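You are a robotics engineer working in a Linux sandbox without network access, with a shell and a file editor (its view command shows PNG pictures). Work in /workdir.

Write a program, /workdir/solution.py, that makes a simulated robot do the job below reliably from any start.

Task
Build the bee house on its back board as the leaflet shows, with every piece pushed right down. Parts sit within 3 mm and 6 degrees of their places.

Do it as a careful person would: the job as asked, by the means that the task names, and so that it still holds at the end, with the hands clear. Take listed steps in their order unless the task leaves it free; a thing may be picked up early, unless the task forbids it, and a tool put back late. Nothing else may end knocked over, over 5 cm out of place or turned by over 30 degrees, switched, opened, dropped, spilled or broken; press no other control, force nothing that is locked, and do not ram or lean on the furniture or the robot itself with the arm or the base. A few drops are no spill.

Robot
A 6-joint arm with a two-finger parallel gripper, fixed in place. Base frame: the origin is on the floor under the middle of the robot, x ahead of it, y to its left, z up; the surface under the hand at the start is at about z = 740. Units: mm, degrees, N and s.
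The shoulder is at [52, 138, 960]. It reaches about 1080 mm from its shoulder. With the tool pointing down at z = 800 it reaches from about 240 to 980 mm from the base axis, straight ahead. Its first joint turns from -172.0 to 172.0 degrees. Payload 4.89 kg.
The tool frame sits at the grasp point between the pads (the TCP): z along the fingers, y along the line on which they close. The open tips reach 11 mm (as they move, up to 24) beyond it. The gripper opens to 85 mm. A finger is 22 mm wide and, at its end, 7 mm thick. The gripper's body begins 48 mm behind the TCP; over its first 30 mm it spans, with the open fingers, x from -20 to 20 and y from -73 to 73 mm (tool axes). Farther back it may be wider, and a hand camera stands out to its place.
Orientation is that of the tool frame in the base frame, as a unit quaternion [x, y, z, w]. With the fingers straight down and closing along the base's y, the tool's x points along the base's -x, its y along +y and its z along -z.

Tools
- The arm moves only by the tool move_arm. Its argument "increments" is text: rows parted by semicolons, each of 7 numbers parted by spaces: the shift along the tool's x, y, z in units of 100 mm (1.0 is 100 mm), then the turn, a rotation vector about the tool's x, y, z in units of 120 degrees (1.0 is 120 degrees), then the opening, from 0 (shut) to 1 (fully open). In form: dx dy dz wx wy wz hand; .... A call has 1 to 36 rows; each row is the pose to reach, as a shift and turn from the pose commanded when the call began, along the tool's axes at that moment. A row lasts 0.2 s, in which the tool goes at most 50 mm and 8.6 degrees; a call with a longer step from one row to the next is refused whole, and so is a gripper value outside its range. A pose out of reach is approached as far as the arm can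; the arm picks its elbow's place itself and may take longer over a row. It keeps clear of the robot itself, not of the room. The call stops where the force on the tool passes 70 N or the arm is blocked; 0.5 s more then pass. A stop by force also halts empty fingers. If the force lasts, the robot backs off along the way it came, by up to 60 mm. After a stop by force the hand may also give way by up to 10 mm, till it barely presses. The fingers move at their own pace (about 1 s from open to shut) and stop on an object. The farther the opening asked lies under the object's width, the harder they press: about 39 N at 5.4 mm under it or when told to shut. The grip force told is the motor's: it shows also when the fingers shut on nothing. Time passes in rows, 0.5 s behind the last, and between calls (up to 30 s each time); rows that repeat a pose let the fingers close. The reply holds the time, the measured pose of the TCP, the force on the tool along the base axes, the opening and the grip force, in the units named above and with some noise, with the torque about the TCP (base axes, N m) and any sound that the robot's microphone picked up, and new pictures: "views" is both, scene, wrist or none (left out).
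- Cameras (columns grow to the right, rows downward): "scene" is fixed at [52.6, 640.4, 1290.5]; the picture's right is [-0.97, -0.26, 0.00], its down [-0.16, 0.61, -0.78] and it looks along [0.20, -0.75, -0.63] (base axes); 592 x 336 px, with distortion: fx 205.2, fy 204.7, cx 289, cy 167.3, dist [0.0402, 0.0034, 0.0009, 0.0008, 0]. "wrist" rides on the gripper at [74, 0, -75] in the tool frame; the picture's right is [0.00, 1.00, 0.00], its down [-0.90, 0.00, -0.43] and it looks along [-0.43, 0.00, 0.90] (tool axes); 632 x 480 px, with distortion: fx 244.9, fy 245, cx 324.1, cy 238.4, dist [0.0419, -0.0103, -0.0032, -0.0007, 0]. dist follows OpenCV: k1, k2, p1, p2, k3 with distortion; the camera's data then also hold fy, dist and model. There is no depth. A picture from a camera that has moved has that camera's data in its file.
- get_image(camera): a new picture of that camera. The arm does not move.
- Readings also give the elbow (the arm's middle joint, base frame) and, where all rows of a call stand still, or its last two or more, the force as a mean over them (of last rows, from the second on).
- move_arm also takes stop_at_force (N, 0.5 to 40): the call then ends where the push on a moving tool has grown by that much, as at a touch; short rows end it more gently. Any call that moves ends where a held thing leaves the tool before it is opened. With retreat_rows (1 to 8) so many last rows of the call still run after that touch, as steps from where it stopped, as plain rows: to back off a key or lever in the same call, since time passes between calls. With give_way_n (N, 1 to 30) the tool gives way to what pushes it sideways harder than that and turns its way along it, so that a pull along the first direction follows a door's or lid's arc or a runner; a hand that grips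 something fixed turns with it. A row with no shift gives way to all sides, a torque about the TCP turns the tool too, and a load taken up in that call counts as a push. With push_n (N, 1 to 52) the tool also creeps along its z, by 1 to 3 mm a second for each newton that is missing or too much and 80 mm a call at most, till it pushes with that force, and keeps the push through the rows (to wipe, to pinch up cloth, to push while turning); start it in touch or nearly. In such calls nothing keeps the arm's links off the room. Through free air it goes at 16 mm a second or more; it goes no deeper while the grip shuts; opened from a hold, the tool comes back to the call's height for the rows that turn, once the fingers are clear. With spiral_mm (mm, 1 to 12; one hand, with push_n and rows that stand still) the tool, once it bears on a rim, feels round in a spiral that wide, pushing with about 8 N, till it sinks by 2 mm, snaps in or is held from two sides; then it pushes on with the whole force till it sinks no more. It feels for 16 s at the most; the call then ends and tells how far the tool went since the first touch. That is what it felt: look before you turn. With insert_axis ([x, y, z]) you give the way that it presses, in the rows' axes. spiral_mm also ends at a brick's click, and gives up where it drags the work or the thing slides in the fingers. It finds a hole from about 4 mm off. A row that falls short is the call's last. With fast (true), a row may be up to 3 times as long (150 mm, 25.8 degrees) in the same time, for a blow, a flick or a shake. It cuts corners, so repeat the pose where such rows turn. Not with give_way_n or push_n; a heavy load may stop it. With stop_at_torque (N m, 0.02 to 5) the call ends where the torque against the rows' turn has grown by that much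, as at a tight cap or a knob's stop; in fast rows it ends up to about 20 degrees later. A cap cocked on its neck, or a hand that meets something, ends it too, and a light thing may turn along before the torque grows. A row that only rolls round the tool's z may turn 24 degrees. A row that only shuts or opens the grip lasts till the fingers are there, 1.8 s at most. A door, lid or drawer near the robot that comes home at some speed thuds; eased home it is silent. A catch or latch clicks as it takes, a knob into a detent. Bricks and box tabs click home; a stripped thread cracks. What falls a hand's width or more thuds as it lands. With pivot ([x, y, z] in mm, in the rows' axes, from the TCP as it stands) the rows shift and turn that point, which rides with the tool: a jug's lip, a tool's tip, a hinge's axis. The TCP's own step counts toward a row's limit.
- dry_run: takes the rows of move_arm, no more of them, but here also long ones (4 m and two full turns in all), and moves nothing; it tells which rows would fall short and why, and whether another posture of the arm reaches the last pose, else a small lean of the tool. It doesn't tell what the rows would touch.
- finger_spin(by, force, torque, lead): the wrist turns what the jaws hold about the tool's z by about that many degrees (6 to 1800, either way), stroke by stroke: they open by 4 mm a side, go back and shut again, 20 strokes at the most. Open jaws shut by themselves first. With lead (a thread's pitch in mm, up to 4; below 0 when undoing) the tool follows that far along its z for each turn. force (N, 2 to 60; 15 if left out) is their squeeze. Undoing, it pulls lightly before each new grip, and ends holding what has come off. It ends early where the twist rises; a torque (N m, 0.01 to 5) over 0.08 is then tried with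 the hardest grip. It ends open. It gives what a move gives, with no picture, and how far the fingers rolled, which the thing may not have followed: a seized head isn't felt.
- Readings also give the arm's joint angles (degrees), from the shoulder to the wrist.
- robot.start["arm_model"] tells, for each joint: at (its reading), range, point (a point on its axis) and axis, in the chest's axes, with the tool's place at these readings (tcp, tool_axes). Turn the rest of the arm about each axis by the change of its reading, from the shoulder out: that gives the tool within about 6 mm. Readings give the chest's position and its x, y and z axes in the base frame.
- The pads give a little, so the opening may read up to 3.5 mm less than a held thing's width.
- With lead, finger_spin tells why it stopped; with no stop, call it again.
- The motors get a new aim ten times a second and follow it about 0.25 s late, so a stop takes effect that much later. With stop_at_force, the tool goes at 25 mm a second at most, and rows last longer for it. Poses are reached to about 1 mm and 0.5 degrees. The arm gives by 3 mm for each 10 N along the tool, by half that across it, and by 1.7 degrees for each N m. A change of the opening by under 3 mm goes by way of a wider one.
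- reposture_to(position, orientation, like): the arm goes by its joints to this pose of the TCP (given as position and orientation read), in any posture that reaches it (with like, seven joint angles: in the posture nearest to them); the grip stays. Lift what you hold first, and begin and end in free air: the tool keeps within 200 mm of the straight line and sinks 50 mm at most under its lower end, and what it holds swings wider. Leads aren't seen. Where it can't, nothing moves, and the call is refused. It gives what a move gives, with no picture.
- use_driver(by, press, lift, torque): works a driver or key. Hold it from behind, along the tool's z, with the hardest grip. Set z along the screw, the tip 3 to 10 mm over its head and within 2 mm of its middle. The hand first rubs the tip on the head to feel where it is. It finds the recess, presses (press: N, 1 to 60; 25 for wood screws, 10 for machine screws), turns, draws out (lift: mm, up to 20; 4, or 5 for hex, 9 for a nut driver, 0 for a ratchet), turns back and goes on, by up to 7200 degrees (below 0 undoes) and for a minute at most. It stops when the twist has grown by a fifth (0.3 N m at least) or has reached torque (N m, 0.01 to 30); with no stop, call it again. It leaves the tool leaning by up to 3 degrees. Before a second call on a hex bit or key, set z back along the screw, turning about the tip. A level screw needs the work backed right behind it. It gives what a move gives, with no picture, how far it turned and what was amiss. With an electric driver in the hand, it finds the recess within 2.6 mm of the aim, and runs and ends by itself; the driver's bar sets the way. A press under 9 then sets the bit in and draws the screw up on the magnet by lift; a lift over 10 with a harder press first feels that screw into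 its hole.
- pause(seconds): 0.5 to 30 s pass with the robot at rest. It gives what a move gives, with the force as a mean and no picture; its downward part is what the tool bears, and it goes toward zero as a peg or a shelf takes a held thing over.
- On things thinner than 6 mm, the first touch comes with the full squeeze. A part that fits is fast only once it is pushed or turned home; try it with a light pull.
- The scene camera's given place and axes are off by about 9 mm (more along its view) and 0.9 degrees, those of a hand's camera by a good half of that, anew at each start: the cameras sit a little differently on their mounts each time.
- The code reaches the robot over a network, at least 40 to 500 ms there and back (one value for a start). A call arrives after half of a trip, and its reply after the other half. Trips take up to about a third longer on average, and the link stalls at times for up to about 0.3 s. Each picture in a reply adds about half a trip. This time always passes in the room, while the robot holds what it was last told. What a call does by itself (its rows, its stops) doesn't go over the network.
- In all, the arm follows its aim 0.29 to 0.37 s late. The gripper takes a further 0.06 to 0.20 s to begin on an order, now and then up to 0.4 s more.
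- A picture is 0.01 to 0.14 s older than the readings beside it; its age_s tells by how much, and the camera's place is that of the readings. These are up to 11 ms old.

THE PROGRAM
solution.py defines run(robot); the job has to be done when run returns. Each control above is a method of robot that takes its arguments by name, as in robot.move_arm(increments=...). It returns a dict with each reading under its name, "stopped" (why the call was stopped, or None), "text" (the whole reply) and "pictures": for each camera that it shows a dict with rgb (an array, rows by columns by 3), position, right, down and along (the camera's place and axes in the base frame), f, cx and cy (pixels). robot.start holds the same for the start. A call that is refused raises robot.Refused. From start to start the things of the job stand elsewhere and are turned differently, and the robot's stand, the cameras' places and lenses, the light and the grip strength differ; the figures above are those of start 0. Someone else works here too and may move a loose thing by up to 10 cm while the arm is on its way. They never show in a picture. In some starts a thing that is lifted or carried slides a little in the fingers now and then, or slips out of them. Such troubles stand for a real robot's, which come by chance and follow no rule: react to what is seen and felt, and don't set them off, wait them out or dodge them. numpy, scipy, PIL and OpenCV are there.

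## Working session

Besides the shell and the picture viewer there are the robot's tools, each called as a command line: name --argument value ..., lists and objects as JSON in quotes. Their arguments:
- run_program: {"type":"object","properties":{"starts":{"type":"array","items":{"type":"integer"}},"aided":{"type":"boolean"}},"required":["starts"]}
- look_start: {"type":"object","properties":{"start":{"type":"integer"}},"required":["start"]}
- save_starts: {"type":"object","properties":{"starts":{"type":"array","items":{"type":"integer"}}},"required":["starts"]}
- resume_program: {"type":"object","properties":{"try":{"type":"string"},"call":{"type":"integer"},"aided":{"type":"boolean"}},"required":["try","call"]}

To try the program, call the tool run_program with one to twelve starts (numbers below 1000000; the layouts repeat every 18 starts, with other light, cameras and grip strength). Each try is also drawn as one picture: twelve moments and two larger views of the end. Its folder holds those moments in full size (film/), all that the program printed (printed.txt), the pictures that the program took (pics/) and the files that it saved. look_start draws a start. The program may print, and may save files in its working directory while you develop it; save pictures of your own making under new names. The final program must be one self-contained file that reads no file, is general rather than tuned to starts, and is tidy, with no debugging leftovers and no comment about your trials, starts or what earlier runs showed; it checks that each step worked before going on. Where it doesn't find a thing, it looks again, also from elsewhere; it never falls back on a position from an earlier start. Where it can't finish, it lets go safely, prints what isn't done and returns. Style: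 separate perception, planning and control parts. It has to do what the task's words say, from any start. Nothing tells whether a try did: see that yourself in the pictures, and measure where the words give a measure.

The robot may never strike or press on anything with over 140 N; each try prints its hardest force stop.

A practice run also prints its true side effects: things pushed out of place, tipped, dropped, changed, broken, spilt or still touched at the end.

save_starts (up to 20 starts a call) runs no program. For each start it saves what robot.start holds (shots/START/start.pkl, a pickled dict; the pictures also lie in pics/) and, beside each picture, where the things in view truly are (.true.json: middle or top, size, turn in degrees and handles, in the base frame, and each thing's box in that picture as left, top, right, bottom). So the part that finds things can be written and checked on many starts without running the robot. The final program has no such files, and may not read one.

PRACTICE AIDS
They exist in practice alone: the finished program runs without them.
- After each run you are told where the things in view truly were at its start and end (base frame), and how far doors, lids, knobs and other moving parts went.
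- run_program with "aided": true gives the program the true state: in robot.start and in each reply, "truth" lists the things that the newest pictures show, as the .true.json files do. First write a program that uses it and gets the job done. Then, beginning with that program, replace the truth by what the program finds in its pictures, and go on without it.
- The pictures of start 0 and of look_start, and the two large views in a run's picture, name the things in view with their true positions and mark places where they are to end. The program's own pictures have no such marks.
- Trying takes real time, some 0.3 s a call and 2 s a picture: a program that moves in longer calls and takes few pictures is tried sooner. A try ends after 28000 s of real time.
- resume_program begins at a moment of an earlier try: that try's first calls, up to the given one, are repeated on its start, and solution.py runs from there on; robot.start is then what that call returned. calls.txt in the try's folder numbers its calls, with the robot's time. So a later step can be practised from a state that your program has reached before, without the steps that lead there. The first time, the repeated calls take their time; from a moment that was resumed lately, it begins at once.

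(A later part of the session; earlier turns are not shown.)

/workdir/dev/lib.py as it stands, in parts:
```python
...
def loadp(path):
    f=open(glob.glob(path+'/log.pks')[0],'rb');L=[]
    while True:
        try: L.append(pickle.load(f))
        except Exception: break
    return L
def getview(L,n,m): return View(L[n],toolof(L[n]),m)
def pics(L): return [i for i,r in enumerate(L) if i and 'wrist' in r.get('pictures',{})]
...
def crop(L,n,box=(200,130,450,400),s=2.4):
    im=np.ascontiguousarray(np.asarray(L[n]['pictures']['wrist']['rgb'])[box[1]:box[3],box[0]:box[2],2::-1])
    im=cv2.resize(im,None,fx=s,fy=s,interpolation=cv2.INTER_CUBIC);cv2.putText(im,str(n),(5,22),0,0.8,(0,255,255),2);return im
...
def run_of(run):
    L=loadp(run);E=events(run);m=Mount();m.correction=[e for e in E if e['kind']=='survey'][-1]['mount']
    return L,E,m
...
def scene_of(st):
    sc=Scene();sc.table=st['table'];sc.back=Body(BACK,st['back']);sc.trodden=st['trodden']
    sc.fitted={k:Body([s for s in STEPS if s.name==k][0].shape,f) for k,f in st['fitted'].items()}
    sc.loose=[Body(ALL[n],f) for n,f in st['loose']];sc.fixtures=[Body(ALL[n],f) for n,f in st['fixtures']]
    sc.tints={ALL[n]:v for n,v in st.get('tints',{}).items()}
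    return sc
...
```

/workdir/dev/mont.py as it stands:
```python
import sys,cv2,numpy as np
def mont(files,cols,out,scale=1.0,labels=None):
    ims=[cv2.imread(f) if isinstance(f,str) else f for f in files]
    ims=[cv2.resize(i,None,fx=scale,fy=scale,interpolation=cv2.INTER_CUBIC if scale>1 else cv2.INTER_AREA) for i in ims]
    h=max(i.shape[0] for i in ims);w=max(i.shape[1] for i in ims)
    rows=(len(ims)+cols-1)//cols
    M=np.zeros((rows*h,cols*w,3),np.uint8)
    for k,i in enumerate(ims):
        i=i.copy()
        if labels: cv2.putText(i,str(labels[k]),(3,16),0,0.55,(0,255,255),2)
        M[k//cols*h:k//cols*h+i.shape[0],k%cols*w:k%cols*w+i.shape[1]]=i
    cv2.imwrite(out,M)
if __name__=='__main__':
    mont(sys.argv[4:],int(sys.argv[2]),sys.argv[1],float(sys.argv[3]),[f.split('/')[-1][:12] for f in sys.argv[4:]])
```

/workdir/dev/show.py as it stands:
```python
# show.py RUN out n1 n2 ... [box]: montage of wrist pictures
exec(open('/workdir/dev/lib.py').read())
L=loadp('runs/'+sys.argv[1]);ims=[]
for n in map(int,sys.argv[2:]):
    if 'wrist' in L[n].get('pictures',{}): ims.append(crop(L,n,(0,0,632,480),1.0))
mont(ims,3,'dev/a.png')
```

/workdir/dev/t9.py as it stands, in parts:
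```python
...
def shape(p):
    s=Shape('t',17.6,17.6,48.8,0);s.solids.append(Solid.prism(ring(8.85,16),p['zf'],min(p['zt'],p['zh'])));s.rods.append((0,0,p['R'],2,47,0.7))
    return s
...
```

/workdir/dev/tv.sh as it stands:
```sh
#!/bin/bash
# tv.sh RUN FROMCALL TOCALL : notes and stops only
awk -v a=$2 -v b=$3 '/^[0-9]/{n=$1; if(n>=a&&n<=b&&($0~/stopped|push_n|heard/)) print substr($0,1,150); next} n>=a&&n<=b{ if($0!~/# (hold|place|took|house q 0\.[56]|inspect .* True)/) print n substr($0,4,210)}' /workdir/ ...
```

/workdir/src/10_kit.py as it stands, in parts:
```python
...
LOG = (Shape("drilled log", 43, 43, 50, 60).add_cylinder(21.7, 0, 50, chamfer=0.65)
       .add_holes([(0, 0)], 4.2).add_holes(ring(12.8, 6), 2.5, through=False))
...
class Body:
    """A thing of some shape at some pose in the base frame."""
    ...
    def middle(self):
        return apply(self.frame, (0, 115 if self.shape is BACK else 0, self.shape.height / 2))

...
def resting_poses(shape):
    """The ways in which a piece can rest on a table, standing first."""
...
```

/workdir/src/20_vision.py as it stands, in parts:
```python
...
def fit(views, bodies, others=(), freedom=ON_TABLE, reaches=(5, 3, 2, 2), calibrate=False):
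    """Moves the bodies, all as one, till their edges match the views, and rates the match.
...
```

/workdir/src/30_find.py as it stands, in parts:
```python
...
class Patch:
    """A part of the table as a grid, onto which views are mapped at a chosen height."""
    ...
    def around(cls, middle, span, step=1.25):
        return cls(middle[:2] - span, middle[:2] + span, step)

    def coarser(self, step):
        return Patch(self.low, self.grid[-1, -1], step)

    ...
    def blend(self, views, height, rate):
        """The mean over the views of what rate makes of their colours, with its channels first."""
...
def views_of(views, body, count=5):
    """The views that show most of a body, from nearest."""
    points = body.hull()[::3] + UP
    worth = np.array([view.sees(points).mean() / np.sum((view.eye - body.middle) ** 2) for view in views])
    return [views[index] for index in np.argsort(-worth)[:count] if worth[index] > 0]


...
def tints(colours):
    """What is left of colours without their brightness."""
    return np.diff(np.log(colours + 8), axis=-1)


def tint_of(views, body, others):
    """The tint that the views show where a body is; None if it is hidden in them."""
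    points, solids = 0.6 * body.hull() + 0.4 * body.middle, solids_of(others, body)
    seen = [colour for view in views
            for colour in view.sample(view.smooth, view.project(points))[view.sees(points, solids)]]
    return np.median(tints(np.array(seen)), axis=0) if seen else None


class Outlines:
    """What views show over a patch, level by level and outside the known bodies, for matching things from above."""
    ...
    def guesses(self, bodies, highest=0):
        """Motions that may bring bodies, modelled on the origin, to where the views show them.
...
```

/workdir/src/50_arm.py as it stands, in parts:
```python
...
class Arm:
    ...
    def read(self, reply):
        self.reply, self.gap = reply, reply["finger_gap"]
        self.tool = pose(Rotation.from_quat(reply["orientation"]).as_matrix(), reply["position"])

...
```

View /workdir/dev/a.png

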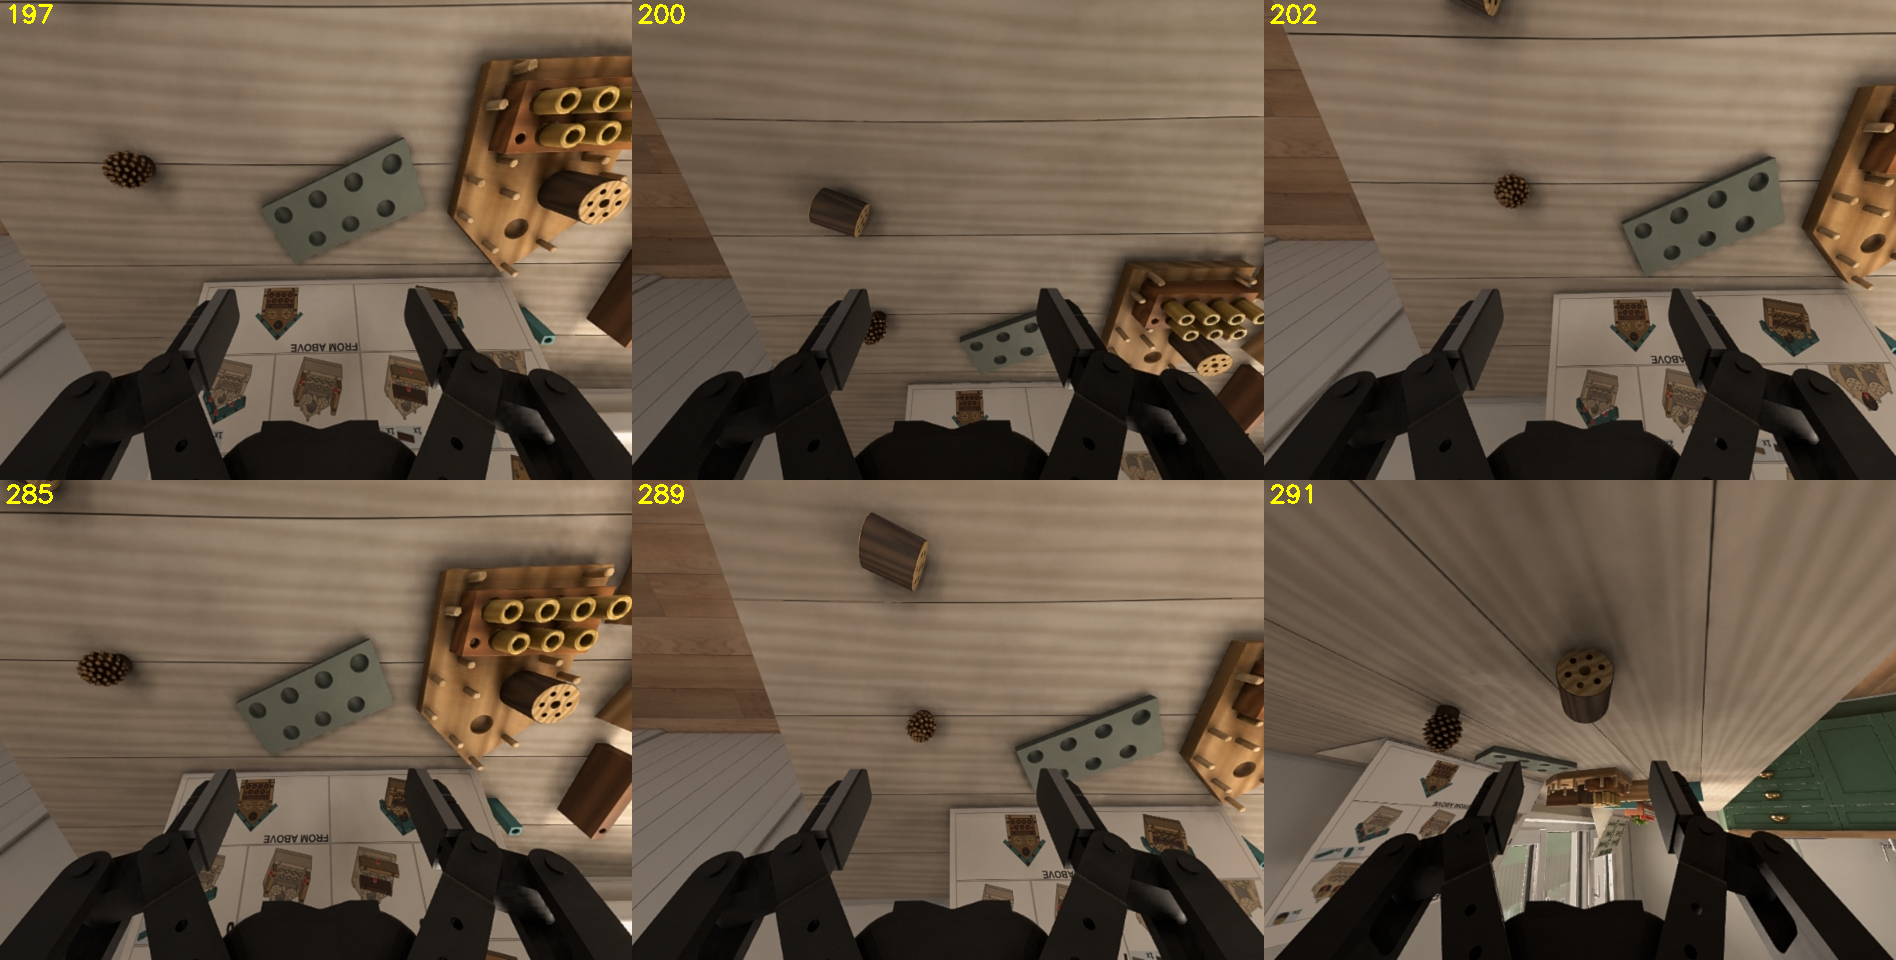

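```bash
cd /workdir && cat > dev/t23.py <<'EOF'
exec(open('/workdir/dev/lib.py').read())
L,E,m=run_of('runs/013_start62')
ims=[crop(L,291,(270,140,370,260),5),crop(L,289,(210,20,310,140),5),crop(L,200,(160,150,260,270),5)]
mont(ims,3,'dev/a.png')
e=[e for e in E if e['kind']=='search' and e['n']>=196][0];sc=scene_of(e['scene'])
V=[getview(L,i,m) for i in range(197,203)]
print(sc.tints)
b=Body(LOG,[f for n,f in [e for e in E if e['kind']=='advance' and e['n']>=290][0]['scene']['loose'] if n=='drilled log'][0])
print(b.middle,b.frame[:3,2]);near=views_of(V,b,6);print(len(near),fit(near,[b],sc.bodies),b.evidence,tint_of(near,b,sc.bodies))
patch=Patch.around(e['place'],230)
O=Outlines(patch.coarser(2.0),V,sc.table,sc.bodies,sc.tints[LOG])
for rest in resting_poses(LOG)[1:]:
    print([(int(s),Body(LOG,mo@rest).middle[:2].round().tolist()) for s,mo in O.guesses([Body(LOG,rest)])[:6]])
EOF
python3 dev/t23.py
```

```text
{<__main__.Shape object at 0x7f13ae28db50>: array([-0.29, -0.43], dtype=float32), <__main__.Shape object at 0x7f13ad99cd50>: array([ 0.28, -0.12], dtype=float32), <__main__.Shape object at 0x7f13ae266e00>: array([-0.41, -0.4 ], dtype=float32), <__main__.Shape object at 0x7f13ae27b390>: array([-0.47, -0.49], dtype=float32), <__main__.Shape object at 0x7f13ae266f10>: array([-0.28, -0.44], dtype=float32), <__main__.Shape object at 0x7f13ae2ba190>: array([-0.26, -0.41], dtype=float32), <__main__.Shape object at 0x7f13ae2ba2c0>: array([-0.39, -0.44], dtype=float32), <__main__.Shape object at 0x7f13ae27b4d0>: array([-0.28, -0.69], dtype=float32), <__main__.Shape object at 0x7f13ad99ce50>: array([ 0.32, -0.1 ], dtype=float32)}
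[ 600.84 -170.82  761.69] [-0.38 -0.92  0.  ]
5 0.8871877518130542 124.09999999999998 [-0.24 -0.22]
[(1990, [620.0, -136.0]), (1973, [586.0, -168.0]), (1858, [594.0, -172.0]), (1786, [604.0, -178.0]), (1777, [810.0, 204.0]), (1777, [810.0, 206.0])]
[(2327, [826.0, 202.0]), (2263, [774.0, -148.0]), (2206, [718.0, 202.0]), (2111, [690.0, 204.0]), (2070, [794.0, 226.0]), (2039, [720.0, 194.0])]
```

View /workdir/dev/a.png

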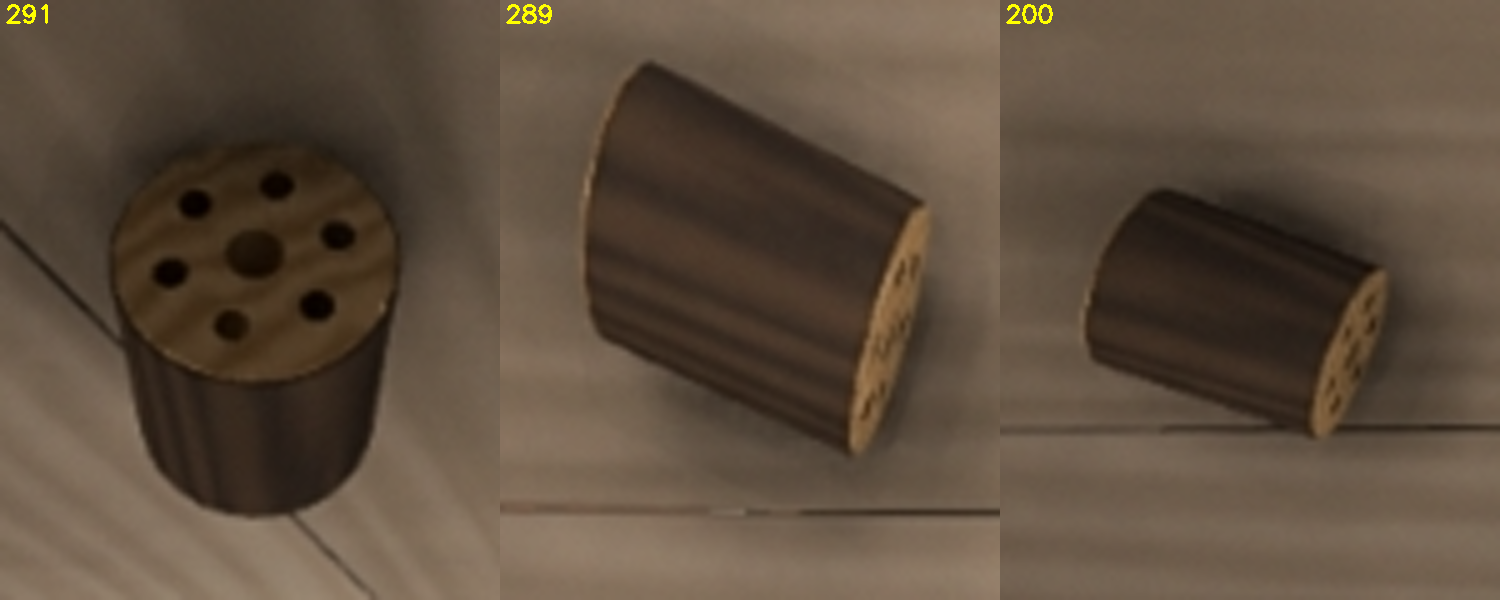

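```bash
cd /workdir && dev/tv.sh 013_start69 100 160 | grep -v "=====" | head -20; echo; dev/tv.sh 013_start67 125 260 | grep -v "=====" | head -70
```

```text
102 t=354.1 n=8 {'stop_at_force': 9.0} p=[565.4, 273.5, 814.3] F=[-0.6, -0.2, 0.5] gap=17.0 g=35.5 stopped in row 8: the force on the tool changed by 
102# lowered -0.36 [ 0.13  0.09 -0.36]
103# after True [0.15 0.   0.   0.  ] 0.84
103# plan drilled log [574.13  51.77 765.87] hold [ 0.    0.   48.71] lean 0.00 gap 67 to [649.58 348.69 758.87] [ 0.   53.    0.02] 0.02
107# INJECTED DROP at row 16
110# SETBACK the drilled log slipped out [634.57 289.36 858.87]
116# searched [634.57 289.36 858.87] missing {'drilled log': 1} new [] house [644.58 318.3  749.87]
116# plan drilled log [345.76 161.07 765.87] hold [ 0.    0.   48.71] lean 0.00 gap 67 to [649.69 348.46 758.87] [ 0. 53.  0.] 0.12
124 t=443.8 n=8 {'stop_at_force': 9.0} p=[649.4, 348.9, 807.3] F=[0.0, -0.4, -0.2] gap=42.1 g=35.1 stopped in row 8: the force on the tool changed by 
124# lowered 0.78 [-0.44  0.62  0.78]
125# after True [0.27 0.   0.42 0.  ] 0.97
131# searched [644.41 318.9  749.87] missing {'drilled log': 1} new [] house [644.37 318.64 749.87]
137# searched [634.57 289.36 858.87] missing {'drilled log': 1} new [] house [644.47 318.59 749.87]

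131 t=443.1 n=8 {'stop_at_force': 9.0} p=[714.9, 249.3, 813.1] F=[-0.4, -0.2, 0.4] gap=17.9 g=32.2 stopped in row 8: the force on the tool changed by 
131# lowered -0.10 [-0.09 -0.62 -0.1 ]
132# after True [0.22 0.   0.   0.  ] 0.97
132# plan drilled log [ 931.27 -134.69  765.12] hold [ 0.    0.   48.71] lean 0.00 gap 67 to [801.31 322.83 758.12] [ 0.   53.    0.02] 0.05
138 t=467.8 n=10 {'stop_at_force': 6.0} p=[802.5, 322.1, 844.5] F=[-0.2, -0.6, -0.3] gap=40.6 g=31.9 stopped in row 10: the force on the tool changed 
138# SETBACK something is in the way in the house [795.68 292.53 749.12]
144# searched [795.68 292.53 749.12] missing {} new [] house [795.89 292.67 749.12]
146 t=488.6 n=10 {'stop_at_force': 6.0} p=[801.8, 323.1, 845.1] F=[0.1, -1.3, 1.0] gap=40.6 g=31.4 stopped in row 10: the force on the tool changed by
146# SETBACK something is in the way in the house [795.87 292.59 749.12]
152# searched [795.87 292.59 749.12] missing {} new [] house [795.82 292.77 749.12]
154 t=510.5 n=10 {'stop_at_force': 6.0} p=[801.7, 322.4, 846.8] F=[-0.4, 0.4, -1.2] gap=40.6 g=31.7 stopped in row 10: the force on the tool changed b
154# SETBACK something is in the way in the house [795.56 292.62 749.12]
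160# searched [795.56 292.62 749.12] missing {} new [] house [795.49 293.23 749.12]
164 t=534.6 n=8 {'stop_at_force': 9.0} p=[801.0, 323.8, 827.2] F=[-0.8, 1.1, 0.3] gap=40.6 g=31.4 stopped in row 5: the force on the tool changed by a
166 t=553.6 n=3 {'push_n': 9.0, 'spiral_mm': 4} p=[800.7, 324.2, 826.7] F=[-2.9, -2.3, 6.7] gap=40.6 g=31.2  the tool went since the first touch: [-0.
166# lowered None [-0.7   1.02 20.6 ]
168 t=559.4 n=10 {'stop_at_force': 6.0} p=[801.5, 324.0, 846.1] F=[-0.9, -1.2, -0.8] gap=40.6 g=30.5 stopped in row 10: the force on the tool changed 
168# SETBACK something is in the way in the house [794.98 294.35 749.12]
173 t=570.8 n=7 {} p=[745.4, 216.2, 949.4] F=[-0.1, -1.1, 1.0] gap=3.6 g=1.8 stopped in row 4: the held thing left the tool; the commande 
175# SETBACK the drilled log slipped out [700.01 253.31 925.84]
181# searched [700.01 253.31 925.84] missing {'drilled log': 1} new [] house [795.15 294.25 749.12]
181# plan drilled log [503.49 -29.6  765.12] hold [ 0.    0.   48.71] lean 0.00 gap 67 to [800.42 324.39 758.12] [ 0.   53.    0.02] 0.02
189 t=641.4 n=8 {'stop_at_force': 9.0} p=[801.5, 323.4, 806.7] F=[0.2, 0.7, 0.8] gap=40.4 g=31.0 stopped in row 8: the force on the tool changed by as
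189# lowered 1.34 [ 0.25 -0.23  1.34]
190# after True [0.42 0.   0.05 0.  ] 0.99
196# searched [795.   293.97 749.12] missing {'drilled log': 1} new [] house [794.98 294.25 749.12]
202# searched [700.01 253.31 925.84] missing {'drilled log': 1} new [] house [795.1  294.27 749.12]
234# searched None missing {'drilled log': 1} new [] house [794.94 294.31 749.12]
240# searched [794.94 294.31 749.12] missing {'drilled log': 1} new [] house [794.97 294.24 749.12]
246# searched [700.01 253.31 925.84] missing {'drilled log': 1} new [] house [795.08 294.29 749.12]
```

```bash
cd /workdir && python3 - <<'EOF'
exec(open('/workdir/dev/lib.py').read())
ims=[]
for r in ('013_start64','013_start67','013_start69'):
    L,E,m=run_of('runs/'+r)
    e=[e for e in E if e['kind']=='search' and e['place'] is None][0];sc=scene_of(e['scene'])
    V=[getview(L,i,m) for i in pics(L) if e['n']<i<=e['n']+32]
    p=Patch((150,-900),(1200,900),2.0)
    im=p.blend(V,sc.table+10,lambda c:np.moveaxis(c,2,0))
    im=np.moveaxis(im,0,2)[::-1,:,::-1].clip(0,255).astype(np.uint8).copy()
    for x in range(200,1200,200):
        for y in range(-800,900,200): cv2.putText(im,f'{x},{y}',(int((x-150)/2),im.shape[0]-int((y+900)/2)),0,0.35,(255,255,0),1)
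    ims.append(im)
mont(ims,3,'dev/a.png')
EOF
```

```text
(no output)
```

View /workdir/dev/a.png

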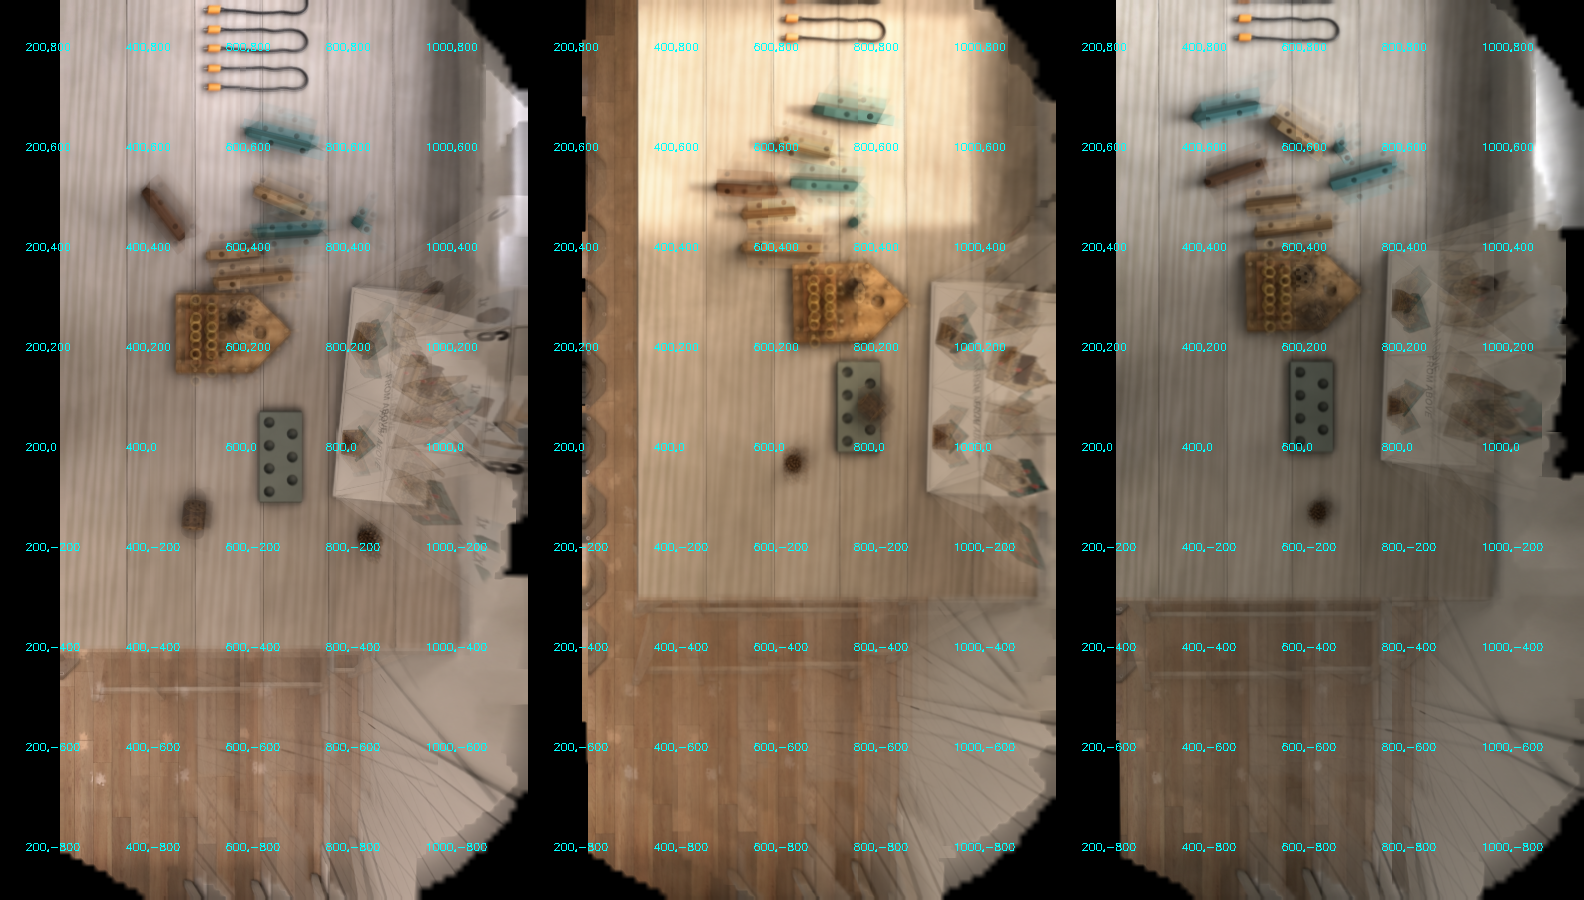

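```bash
cd /workdir && awk '/^132 /,/^147 /' runs/013_start67/trace.txt | cut -c1-170; echo; dev/tv.sh 013_start68 120 221 | grep -v "=====" | head -40; python3 dev/show.py 013_start67 133 137 139 145 153 165
```

```text
132 t=445.7 n=7 {} p=[714.8, 249.2, 857.8] F=[0.2, 0.0, 0.6] gap=28.2 g=0.1  
   # after True [0.22 0.   0.   0.  ] 0.97
   # ===== left log
   # plan drilled log [ 931.27 -134.69  765.12] hold [ 0.    0.   48.71] lean 0.00 gap 67 to [801.31 322.83 758.12] [ 0.   53.    0.02] 0.05
133 t=449.9 n=15 {} p=[928.8, -136.1, 859.8] F=[0.4, -0.8, 0.1] gap=67.0 g=0.0  
134 t=453.5 n=13 {'stop_at_force': 6.0} p=[929.2, -135.7, 806.4] F=[0.4, 0.2, -0.4] gap=67.0 g=0.0  
135 t=455.7 n=4 {'stop_at_force': 6.0} p=[931.7, -134.3, 787.9] F=[0.5, -0.5, 0.7] gap=67.0 g=0.0  
136 t=458.2 n=1 {} p=[931.6, -134.0, 788.1] F=[-0.5, -0.5, -0.6] gap=40.6 g=30.9  
   # took moved [-0.05  0.12  0.  ] q 0.97 miss [ 0.19  0.   -0.73]
137 t=464.5 n=27 {} p=[802.0, 323.0, 879.3] F=[0.1, 0.1, -0.3] gap=40.6 g=31.5  
   # hold NOT SEEN
   # place [ 0.09 -0.24  0.  ] 0.08 carrier q 0.87 132.50
138 t=467.8 n=10 {'stop_at_force': 6.0} p=[802.5, 322.1, 844.5] F=[-0.2, -0.6, -0.3] gap=40.6 g=31.9 stopped in row 10: the force on the tool changed by as much  
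   # SETBACK something is in the way in the house [795.68 292.53 749.12]
139 t=470.9 n=11 {} p=[882.4, 319.8, 948.5] F=[0.3, -0.5, 0.6] gap=40.6 g=31.5  
140 t=472.9 n=5 {} p=[829.2, 382.0, 949.0] F=[-0.2, -0.6, -0.6] gap=40.6 g=31.8  
141 t=475.0 n=6 {} p=[745.7, 351.2, 948.4] F=[-0.3, 0.1, 0.1] gap=40.6 g=31.5  
142 t=477.1 n=6 {} p=[729.1, 262.3, 948.1] F=[-0.3, 0.3, -0.2] gap=40.6 g=31.6  
143 t=479.3 n=6 {} p=[797.6, 203.8, 948.5] F=[0.6, 1.8, -0.3] gap=40.6 g=31.5  
144 t=481.4 n=6 {} p=[882.5, 235.7, 948.2] F=[-0.8, -0.7, -0.3] gap=40.6 g=31.2  
   # searched [795.68 292.53 749.12] missing {} new [] house [795.89 292.67 749.12]
   # ===== left log
145 t=485.1 n=7 {} p=[801.7, 324.0, 879.9] F=[0.5, 0.6, -0.3] gap=40.6 g=31.5  
   # hold NOT SEEN
   # place [ 0.   -0.09  0.  ] -0.04 carrier q 0.86 132.50
146 t=488.6 n=10 {'stop_at_force': 6.0} p=[801.8, 323.1, 845.1] F=[0.1, -1.3, 1.0] gap=40.6 g=31.4 stopped in row 10: the force on the tool changed by as much  
   # SETBACK something is in the way in the house [795.87 292.59 749.12]
147 t=491.8 n=12 {} p=[891.0, 364.7, 949.2] F=[-0.2, -0.2, -1.0] gap=40.6 g=30.9  

120# lowered -0.62 [ 0.12 -1.36 -0.62]
121# after True [0.73 0.   0.   0.  ] 0.75
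121# plan bamboo tube [651.11  98.81 764.39] hold [ 0.  0. -1.] lean 0.00 gap 41.60 to [647.83 214.46 812.79] [ 0.   27.6   0.24] 0.24
129 t=455.1 n=8 {'stop_at_force': 9.0} p=[647.1, 215.2, 813.3] F=[0.6, -0.4, 1.1] gap=17.3 g=21.0 stopped in row 8: the force on the tool changed by a
129# lowered -0.95 [-0.72  0.22 -0.95]
130# after True [ 0.98 -0.    0.    0.  ] 0.72
130# plan bamboo tube [487.09 152.18 764.39] hold [ 0.   0.  49.8] lean 0.00 gap 41.60 to [623.95 198.31 763.99] [ 0.   27.6   0.36] 0.36
138 t=481.4 n=8 {'stop_at_force': 9.0} p=[622.9, 198.5, 812.9] F=[-0.7, 0.3, -0.4] gap=18.1 g=20.9 stopped in row 8: the force on the tool changed by 
138# lowered -1.70 [-0.75 -0.51 -1.7 ]
139# after True [1.05 0.   0.   0.  ] 0.68
139# plan drilled log [452.74  41.21 764.99] hold [ 0.    0.   48.71] lean 0.00 gap 67 to [700.97 279.61 757.99] [ 0.   53.    0.01] 0.05
143# INJECTED DROP at row 17
146# SETBACK the drilled log slipped out [655.79 236.3  857.99]
152# searched [655.79 236.3  857.99] missing {'drilled log': 1} new [] house [698.66 248.82 748.99]
152# plan drilled log [ 530.86 -185.79  764.99] hold [ 0.    0.   48.71] lean 0.00 gap 67 to [701.17 279.31 757.99] [ 0.   53.    0.01] 0.01
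159 t=571.8 n=3 {'stop_at_force': 6.0} p=[702.9, 280.2, 841.0] F=[-0.3, 2.9, 1.4] gap=40.6 g=20.8 stopped in row 3: the force on the tool changed by a
159# SETBACK something is in the way in the house [699.   248.84 748.99]
165# searched [699.   248.84 748.99] missing {'drilled log': 1} new [] house [698.92 248.61 748.99]
168 t=625.0 n=4 {'stop_at_force': 6.0} p=[703.3, 279.3, 841.5] F=[-1.1, 2.2, 0.7] gap=40.6 g=20.9 stopped in row 4: the force on the tool changed by a
168# SETBACK something is in the way in the house [699.07 248.67 748.99]
174# searched [699.07 248.67 748.99] missing {} new [('drilled log', array([689.05, 243.37, 780.2 ]), 94, (0.62))] house [698.94 248.65 748.99]
177 t=677.1 n=3 {'stop_at_force': 6.0} p=[702.3, 281.2, 840.8] F=[0.5, -0.1, -0.7] gap=40.6 g=20.8 stopped in row 3: the force on the tool changed by 
177# SETBACK something is in the way in the house [698.53 248.76 748.99]
183# searched [698.53 248.76 748.99] missing {} new [] house [698.93 248.6  748.99]
186 t=702.4 n=4 {'stop_at_force': 6.0} p=[702.7, 280.9, 841.4] F=[-0.1, 0.0, -1.9] gap=40.6 g=20.6 stopped in row 4: the force on the tool changed by 
186# SETBACK something is in the way in the house [698.83 248.96 748.99]
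192# searched [698.83 248.96 748.99] missing {} new [] house [698.93 248.56 748.99]
195 t=726.8 n=4 {'stop_at_force': 6.0} p=[702.5, 280.9, 839.9] F=[1.0, 0.3, -0.5] gap=40.6 g=20.4 stopped in row 4: the force on the tool changed by a
197 t=738.3 n=3 {'push_n': 9.0, 'spiral_mm': 4} p=[700.0, 280.4, 827.9] F=[1.9, -0.3, 1.4] gap=40.6 g=20.3 stopped in row 3: it sank and bears again, 
197# lowered None [-2.3   0.11 21.72]
198# house q 0.21 582.95
198# SETBACK the house is not where it was [698.87 248.94 748.99]
204# house q 0.27 2688.25
204# house q 0.34 2614.45
204# house q 0.30 2681.15
204# house q 0.29 2511.05
204# house q 0.37 2415.80
204# not shown drilled log [688.63 243.55 780.2 ] 0.30 141.00
204# searched [698.87 248.94 748.99] missing {'drilled log': 1} new [] house [699.94 240.34 748.99]
208 t=795.4 n=8 {'stop_at_force': 9.0} p=[705.1, 270.5, 829.8] F=[1.9, 1.8, 1.2] gap=40.6 g=20.6 stopped in row 3: the force on the tool changed by as
```

View /workdir/dev/a.png

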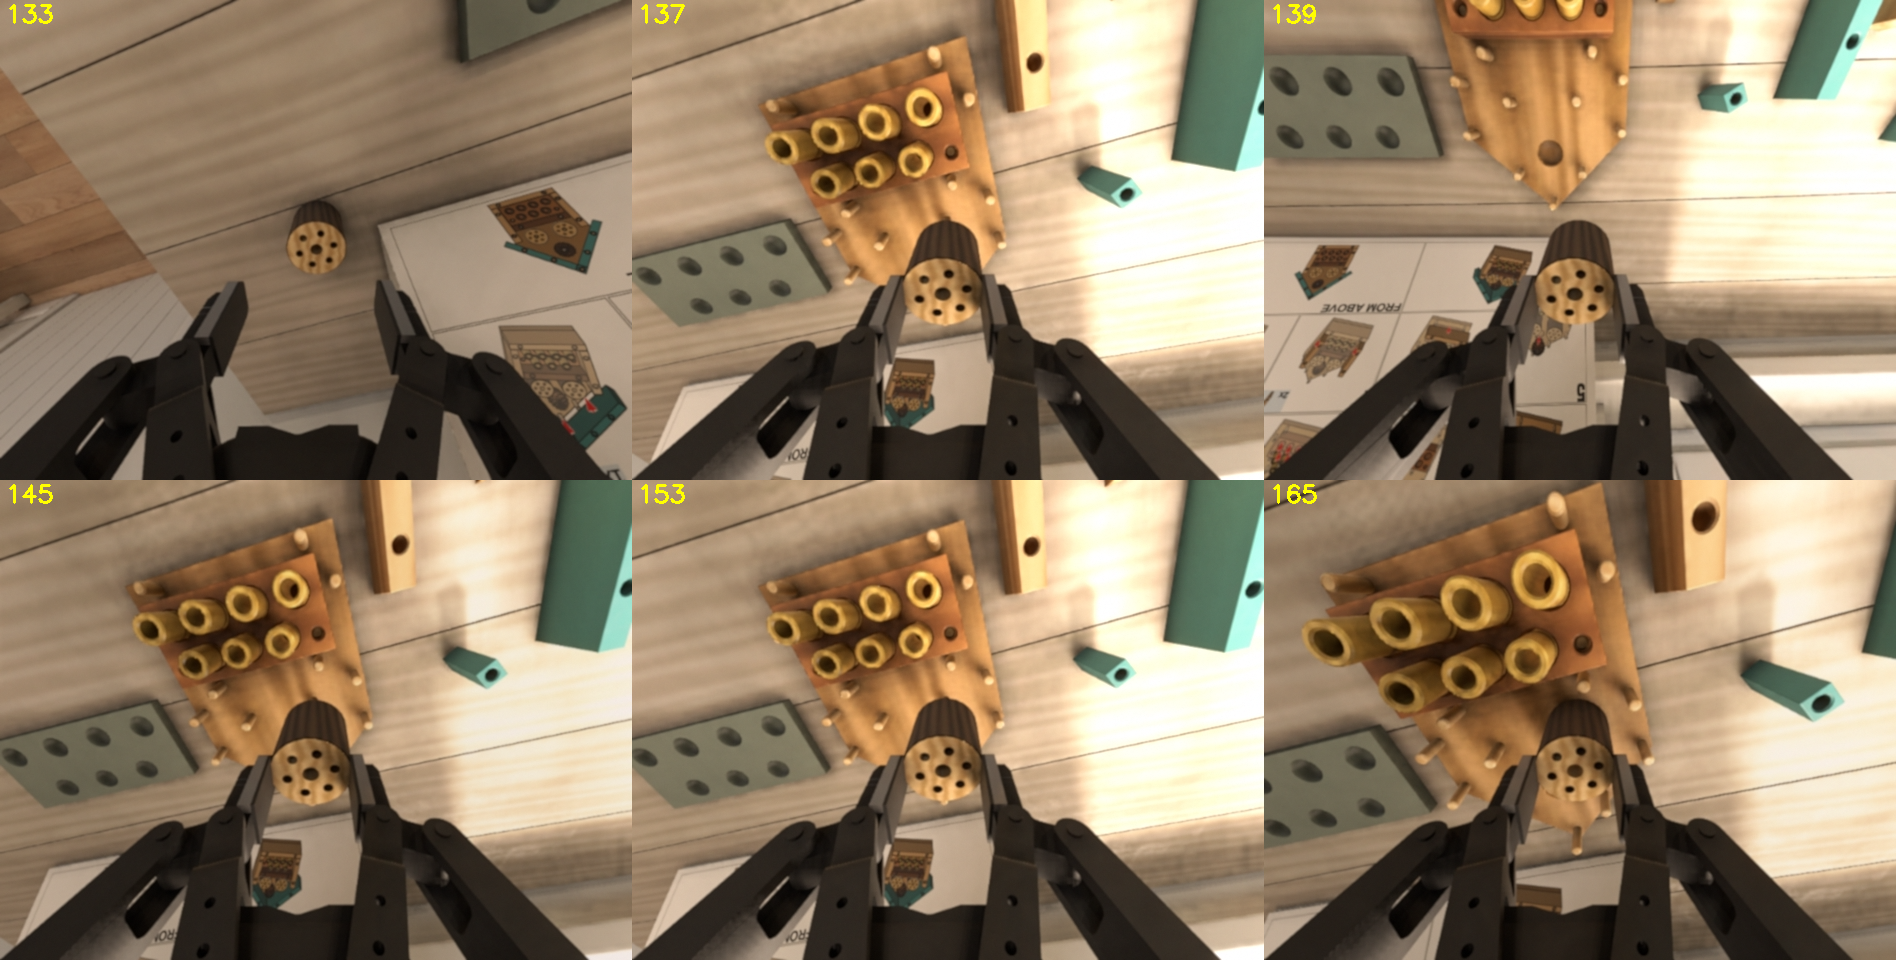

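```bash
cd /workdir && dev/tv.sh 013_start66 150 221 | grep -v "=====" | head -32; python3 - <<'EOF'
exec(open('/workdir/dev/lib.py').read())
L=loadp('runs/013_start69');ims=[crop(L,n,(0,0,632,480),1.0) for n in (108,111,113) if 'wrist' in L[n]['pictures']]
L=loadp('runs/013_start66');P=[i for i in pics(L) if i>160]
print(P)
pickle.dump(ims,open('dev/x.pkl','wb'))
EOF
```

```text
151# INJECTED DROP at row 17
154# SETBACK the pine cone slipped out [699.78 216.33 858.47]
160# searched [699.78 216.33 858.47] missing {} new [('pine cone', array([847.9 ,  12.91, 793.2 ]), 44, (0.69))] house [681.15 301.19 748.97]
160# DRAG pine cone [847.9   12.91 793.2 ] [-34.64  20.     0.  ]
161# not shown pine cone [847.9   12.91 793.2 ] 0.48 52.00
161# SETBACK the pine cone is not where it was [847.9   12.91 793.2 ]
167# not shown pine cone [847.9   12.91 793.2 ] 0.44 254.00
167# searched [847.9   12.91 793.2 ] missing {} new [('pine cone', array([686.05, 225.36, 817.07]), 55, (0.65))] house [680.87 301.46 748.97]
167# plan pine cone [686.05 225.36 817.07] hold [-11.27  -0.16  37.46] lean 5.01 gap 59 to [575.   125.   739.97] [ 0.   45.    0.21] 2.54
168# not shown pine cone [686.05 225.36 817.07] 0.29 48.00
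168# SETBACK the pine cone is not where it was [686.05 225.36 817.07]
174# not shown pine cone [686.05 225.36 817.07] 0.27 245.00
174# searched [686.05 225.36 817.07] missing {} new [('pine cone', array([835.72,  32.5 , 812.32]), 27, (0.74))] house [681.22 301.11 748.97]
174# plan pine cone [835.72  32.5  812.32] hold [-5.01  0.45 44.83] lean 6.60 gap 42 to [ 750.   -100.    739.97] [ 0.   45.    0.04] 7.16
175# not shown pine cone [835.72  32.5  812.32] 0.45 40.00
175# SETBACK the pine cone is not where it was [835.72  32.5  812.32]
181# not shown pine cone [835.72  32.5  812.32] 0.18 250.00
181# searched [835.72  32.5  812.32] missing {} new [('pine cone', array([687.51, 224.75, 839.08]), 134, (0.74))] house [680.94 301.51 748.97]
181# plan pine cone [687.51 224.75 839.08] hold [-14.71   0.48  28.  ] lean 44.42 gap 59 to [587.47 103.4  763.24] [ 0.   45.    0.31] 0.92
182# not shown pine cone [687.51 224.75 839.08] 0.43 49.00
182# SETBACK the pine cone is not where it was [687.51 224.75 839.08]
188# not shown pine cone [687.51 224.75 839.08] 0.28 287.00
188# searched [687.51 224.75 839.08] missing {} new [('pine cone', array([836.13,  16.51, 780.43]), 143, (0.66))] house [681.18 301.21 748.97]
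188# DRAG pine cone [836.13  16.51 780.43] [-35.    60.62   0.  ]
189# not shown pine cone [836.13  16.51 780.43] 0.43 56.00
189# SETBACK the pine cone is not where it was [836.13  16.51 780.43]
195# not shown pine cone [836.13  16.51 780.43] 0.28 292.00
195# searched [836.13  16.51 780.43] missing {} new [('pine cone', array([679.17, 235.16, 800.99]), 108, (0.65))] house [680.98 301.78 748.97]
195# DRAG pine cone [679.17 235.16 800.99] [-49.5 -49.5   0. ]
205# not shown pine cone [678.55 236.73 800.99] 0.34 250.00
205# searched [653.8  211.98 800.99] missing {} new [('pine cone', array([440.79, 194.92, 765.47]), 0, (0.64))] house [681.18 301.07 748.97]
205# plan pine cone [440.79 194.92 765.47] hold [ 0.    0.   42.72] lean 0.00 gap 59 to [734.18 300.97 749.97] [ 0. 45.  0.] 0.01
[161, 162, 163, 164, 165, 166, 167, 168, 169, 170, 171, 172, 173, 174, 175, 176, 177, 178, 179, 180, 181, 182, 183, 184, 185, 186, 187, 188, 189, 190, 191, 192, 193, 194, 195, 196, 199, 200, 201, 202, 203, 204, 205, 206, 211, 212]
```

```bash
cd /workdir && grep -n -E "INJECTED|SETBACK" runs/013_start63/trace.txt | cut -c1-120; dev/tv.sh 013_start63 165 290 | grep -v "=====" | head -60
```

```text
59:   # INJECTED DROP at row 16
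63:   # SETBACK the bamboo tube slipped out [705.01 277.95 857.58]
94:   # SETBACK the house is not where it was [737.66 264.84 749.18]
175:   # INJECTED DROP at row 17
179:   # SETBACK the bamboo tube slipped out [624.36 190.66 857.58]
274:   # INJECTED DROP at row 5
278:   # SETBACK the pine cone slipped out [ 662.83 -161.65  858.68]
306:   # INJECTED DROP at row 6
310:   # SETBACK the pine cone slipped out [ 681.78 -196.5   858.68]
325:   # SETBACK the fingers missed the pine cone [ 733.09 -227.07  765.68]
341:   # SETBACK the fingers missed the pine cone [ 731.58 -227.13  765.68]
357:   # INJECTED DROP at row 5
361:   # SETBACK the pine cone slipped out [ 728.46 -226.22  759.57]
546:   # SETBACK something is in the way on the table [575.    75.   740.18]
585:   # SETBACK something is in the way on the table [575.   -50.   740.18]
636:   # SETBACK the house is not where it was [589.15   9.13 749.18]
168# INJECTED DROP at row 5
171# SETBACK the pine cone slipped out [ 662.83 -161.65  858.68]
177# searched [ 662.83 -161.65  858.68] missing {} new [('pine cone', array([ 616.13, -294.11,  757.25]), 76, (0.81))] house [738.98 256.26 749.18]
177# plan pine cone [ 616.13 -294.11  757.25] hold [-11.28  -0.    37.46] lean 26.00 gap 59 to [ 675.   -225.    740.18] [ 0.   45.    0.21] 2.59
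182# set down [ 675.   -225.    740.18]
184 t=644.3 n=27 {'stop_at_force': 4} p=[684.5, -225.5, 777.1] F=[0.3, 0.6, 2.1] gap=35.9 g=32.9 stopped in row 24: the force on the tool changed by a
185# plan pine cone [ 674.17 -225.11  765.68] hold [ 0.    0.   42.72] lean 0.00 gap 59 to [790.92 245.72 750.18] [ 0.   45.    0.01] 0.09
189# INJECTED DROP at row 6
192# SETBACK the pine cone slipped out [ 681.78 -196.5   858.68]
198# searched [ 681.78 -196.5   858.68] missing {} new [('pine cone', array([ 733.47, -226.48,  765.68]), 0, (0.74))] house [738.78 256.09 749.18]
198# plan pine cone [ 733.47 -226.48  765.68] hold [ 0.    0.   42.72] lean 0.00 gap 59 to [790.7  245.43 750.18] [ 0.   45.    0.01] 0.02
203# SETBACK the fingers missed the pine cone [ 733.09 -227.07  765.68]
210# searched [ 733.09 -227.07  765.68] missing {} new [] house [739.02 256.21 749.18]
210# plan pine cone [ 733.91 -227.42  765.68] hold [ 0.    0.   42.72] lean 0.00 gap 59 to [790.92 245.47 750.18] [ 0.   45.    0.01] 0.02
215# SETBACK the fingers missed the pine cone [ 731.58 -227.13  765.68]
222# searched [ 731.58 -227.13  765.68] missing {} new [] house [738.73 256.12 749.18]
222# plan pine cone [ 731.5  -226.97  765.68] hold [ 0.    0.   42.72] lean 0.00 gap 59 to [790.63 245.39 750.18] [ 0.   45.    0.01] 0.01
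226# INJECTED DROP at row 5
227 t=745.4 n=13 {} p=[729.2, -225.0, 805.1] F=[-0.8, 0.2, 0.4] gap=0.0 g=26.8 stopped in row 4: the held thing left the tool; the commande 
229# SETBACK the pine cone slipped out [ 728.46 -226.22  759.57]
235# searched [ 728.46 -226.22  759.57] missing {} new [('pine cone', array([ 732.96, -224.21,  758.15]), 102, (0.82))] house [738.74 256.11 749.18]
235# plan pine cone [ 732.96 -224.21  758.15] hold [-10.41   0.    38.41] lean 57.00 gap 59 to [ 700.   -150.    740.18] [ 0.   45.    0.18] 3.01
240# set down [ 700.   -150.    740.18]
242 t=793.7 n=26 {'stop_at_force': 4} p=[688.8, -151.0, 780.2] F=[0.3, 0.1, 1.1] gap=36.1 g=31.9 stopped in row 23: the force on the tool changed by a
243# plan pine cone [ 700.75 -151.32  765.68] hold [ 0.    0.   42.72] lean 0.00 gap 59 to [790.66 245.51 750.18] [ 0.   45.    0.01] 0.09
251 t=820.5 n=5 {'stop_at_force': 9.0} p=[789.1, 244.1, 798.7] F=[-1.2, 0.4, 0.5] gap=36.1 g=32.3 stopped in row 5: the force on the tool changed by a
253 t=839.8 n=3 {'push_n': 9.0, 'spiral_mm': 4} p=[789.3, 243.4, 791.9] F=[-2.5, -0.9, 7.9] gap=36.1 g=31.9  the tool went since the first touch: [0.4
253# lowered -2.25 [-0.76 -1.28 -2.25]
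254# after True [ 1.19 -0.    0.    0.  ] 0.97
254# plan shelf board [625.41 530.66 767.68] hold [ 0.    0.   65.01] lean 0.00 gap 40 to [710.57 261.41 758.18] [14.3  26.    2.76] 3.66
262# lowered 14.64 [ 0.37 -0.99 14.64]
263# after True [ 0.41 -0.    0.08  0.  ] 0.93
267# pressed shelf -0.68
267# plan floor board [706.95 399.28 767.68] hold [67.9  -0.   56.01] lean 0.00 gap 40 to [632.71 278.69 758.18] [ 0.   26.    0.47] 4.90
275 t=901.7 n=8 {'stop_at_force': 9.0} p=[648.4, 346.8, 814.1] F=[0.0, -0.8, 0.2] gap=16.2 g=32.4 stopped in row 8: the force on the tool changed by a
275# lowered 0.54 [0.44 2.12 0.54]
276# after True [ 0.54 -0.    0.13  0.  ] 0.97
276# plan side board [705.83 433.64 767.68] hold [-8.78  0.   56.01] lean 0.00 gap 32 to [710.99 334.26 758.18] [ 0.   26.    0.02] 0.44
284# lowered -0.17 [ 0.08  0.28 -0.17]
285# after True [ 0.36 -0.    0.1   0.  ] 1.00
285# plan side board [858.25 538.2  767.68] hold [ 5.49  0.   55.04] lean 20.00 gap 40 to [525.   325.   740.18] [ 0.   26.    0.04] 1.07
290# set down [525.   325.   740.18]
```

```bash
cd /workdir && python3 - <<'EOF'
exec(open('/workdir/dev/lib.py').read())
L=loadp('runs/013_start69');ims=[crop(L,n,(0,0,632,480),1.0) for n in (111,112,114)]
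L=loadp('runs/013_start66');ims+=[crop(L,n,(0,0,632,480),1.0) for n in (155,157,159)]
L=loadp('runs/013_start63');ims+=[crop(L,n,(200,150,450,340),2.528) for n in (178,199,236)]
mont(ims,3,'dev/a.png')
EOF
dev/tv.sh 013_start63 300 474 | grep -v -E "=====|stopped in row . *: the force|after True|lowered" | head -60
```

```text
302# plan ridge post [660.74 577.45 767.68] hold [ 0.    0.   56.06] lean 0.00 gap 40 to [839.66 232.63 758.18] [ 0.   26.    0.09] 0.13
311# plan roof board [698.73 477.6  767.68] hold [ 7.84  0.   56.01] lean 0.00 gap 40 to [799.35 295.37 758.18] [ 0.   26.    0.28] 0.48
320# plan roof board [679.37 670.13 767.68] hold [-7.84 -0.   56.01] lean 0.00 gap 40 to [776.34 192.97 758.18] [ 0.   19.5   1.11] 1.31
329 t=1065.0 n=3 {'push_n': 9.0, 'spiral_mm': 4} p=[765.9, 190.2, 839.1] F=[0.2, -0.5, -0.1] gap=16.0 g=33.4 stopped in row 3: it sank and bears again
334 t=1088.5 n=3 {'push_n': 9.0, 'spiral_mm': 4} p=[772.3, 199.3, 829.4] F=[1.2, -1.1, 0.7] gap=16.0 g=32.8 stopped in row 3: it sank and bears again,
334# set down [575.    75.   740.18]
336 t=1096.4 n=26 {'stop_at_force': 4} p=[568.7, 74.2, 834.9] F=[0.1, 0.2, 1.9] gap=16.0 g=32.8 stopped in row 14: the force on the tool changed by as
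336# SETBACK something is in the way on the table [575.    75.   740.18]
342# house q 0.15 4336.50
342# house q 0.34 5245.60
342# house q 0.39 5529.20
342# house q 0.35 5825.70
342# house q 0.31 5663.10
342# searched [575.    75.   740.18] missing {} new [] house [615.9  147.58 749.18]
347 t=1150.9 n=3 {'push_n': 9.0, 'spiral_mm': 4} p=[591.2, 75.1, 838.4] F=[-0.2, 0.6, 0.2] gap=16.0 g=32.8 stopped in row 3: it sank and bears again, 
352 t=1176.0 n=3 {'push_n': 9.0, 'spiral_mm': 4} p=[598.1, 79.0, 829.4] F=[1.9, -0.2, -0.2] gap=16.0 g=32.3 stopped in row 3: it sank and bears again,
352# set down [575.   -50.   740.18]
354# SETBACK something is in the way on the table [575.   -50.   740.18]
360# house q 0.12 4166.20
360# house q 0.36 4350.20
360# house q 0.35 4065.45
360# house q 0.37 5028.10
360# house q 0.36 4850.05
360# searched [575.   -50.   740.18] missing {} new [] house [584.52   9.61 749.18]
365 t=1231.3 n=3 {'push_n': 9.0, 'spiral_mm': 4} p=[563.4, -65.1, 837.0] F=[0.5, 0.4, -0.5] gap=16.0 g=32.7 stopped in row 3: it sank and bears again,
370 t=1258.0 n=3 {'push_n': 9.0, 'spiral_mm': 4} p=[571.2, -66.7, 835.1] F=[-1.0, 0.1, 7.2] gap=16.0 g=32.4  the tool went since the first touch: [0.8
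370# set down [ 675.   -225.    740.18]
372 t=1267.0 n=25 {'stop_at_force': 4} p=[669.9, -224.3, 801.5] F=[0.8, -0.3, 0.1] gap=16.0 g=33.0 stopped in row 21: the force on the tool changed by
373# plan roof board [ 674.89 -223.9   767.68] hold [ 7.84  0.   56.01] lean 0.00 gap 40 to [577.33 -63.22 758.18] [ 0.   26.    0.01] 0.20
378# house q 0.44 997.30
378# SETBACK the house is not where it was [589.15   9.13 749.18]
384# searched [589.15   9.13 749.18] missing {} new [] house [593.46   7.78 749.18]
401# searched [573.85 -15.32 784.2 ] missing {} new [] house [594.33   7.85 749.18]
407# searched [574.   -15.24 784.2 ] missing {} new [] house [594.23   7.79 749.18]
413# searched [573.88 -15.34 784.2 ] missing {} new [] house [594.37   7.83 749.18]
419# searched [573.99 -15.25 784.2 ] missing {} new [] house [594.31   7.77 749.18]
425# searched [573.94 -15.3  784.2 ] missing {} new [] house [594.28   7.74 749.18]
431# searched [573.96 -15.36 784.2 ] missing {} new [] house [594.34   7.77 749.18]
437# searched [573.96 -15.33 784.2 ] missing {} new [] house [594.36   7.88 749.18]
443# searched [573.98 -15.2  784.2 ] missing {} new [] house [594.31   7.82 749.18]
449# searched [573.93 -15.29 784.2 ] missing {} new [] house [594.39   7.81 749.18]
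455# searched [574.04 -15.31 784.2 ] missing {} new [] house [594.21   7.74 749.18]
461# searched [573.86 -15.37 784.2 ] missing {} new [] house [594.28   7.76 749.18]
467# searched [573.89 -15.3  784.2 ] missing {} new [] house [594.31   7.78 749.18]
473# searched [573.93 -15.26 784.2 ] missing {} new [] house [594.43   7.8  749.18]
```

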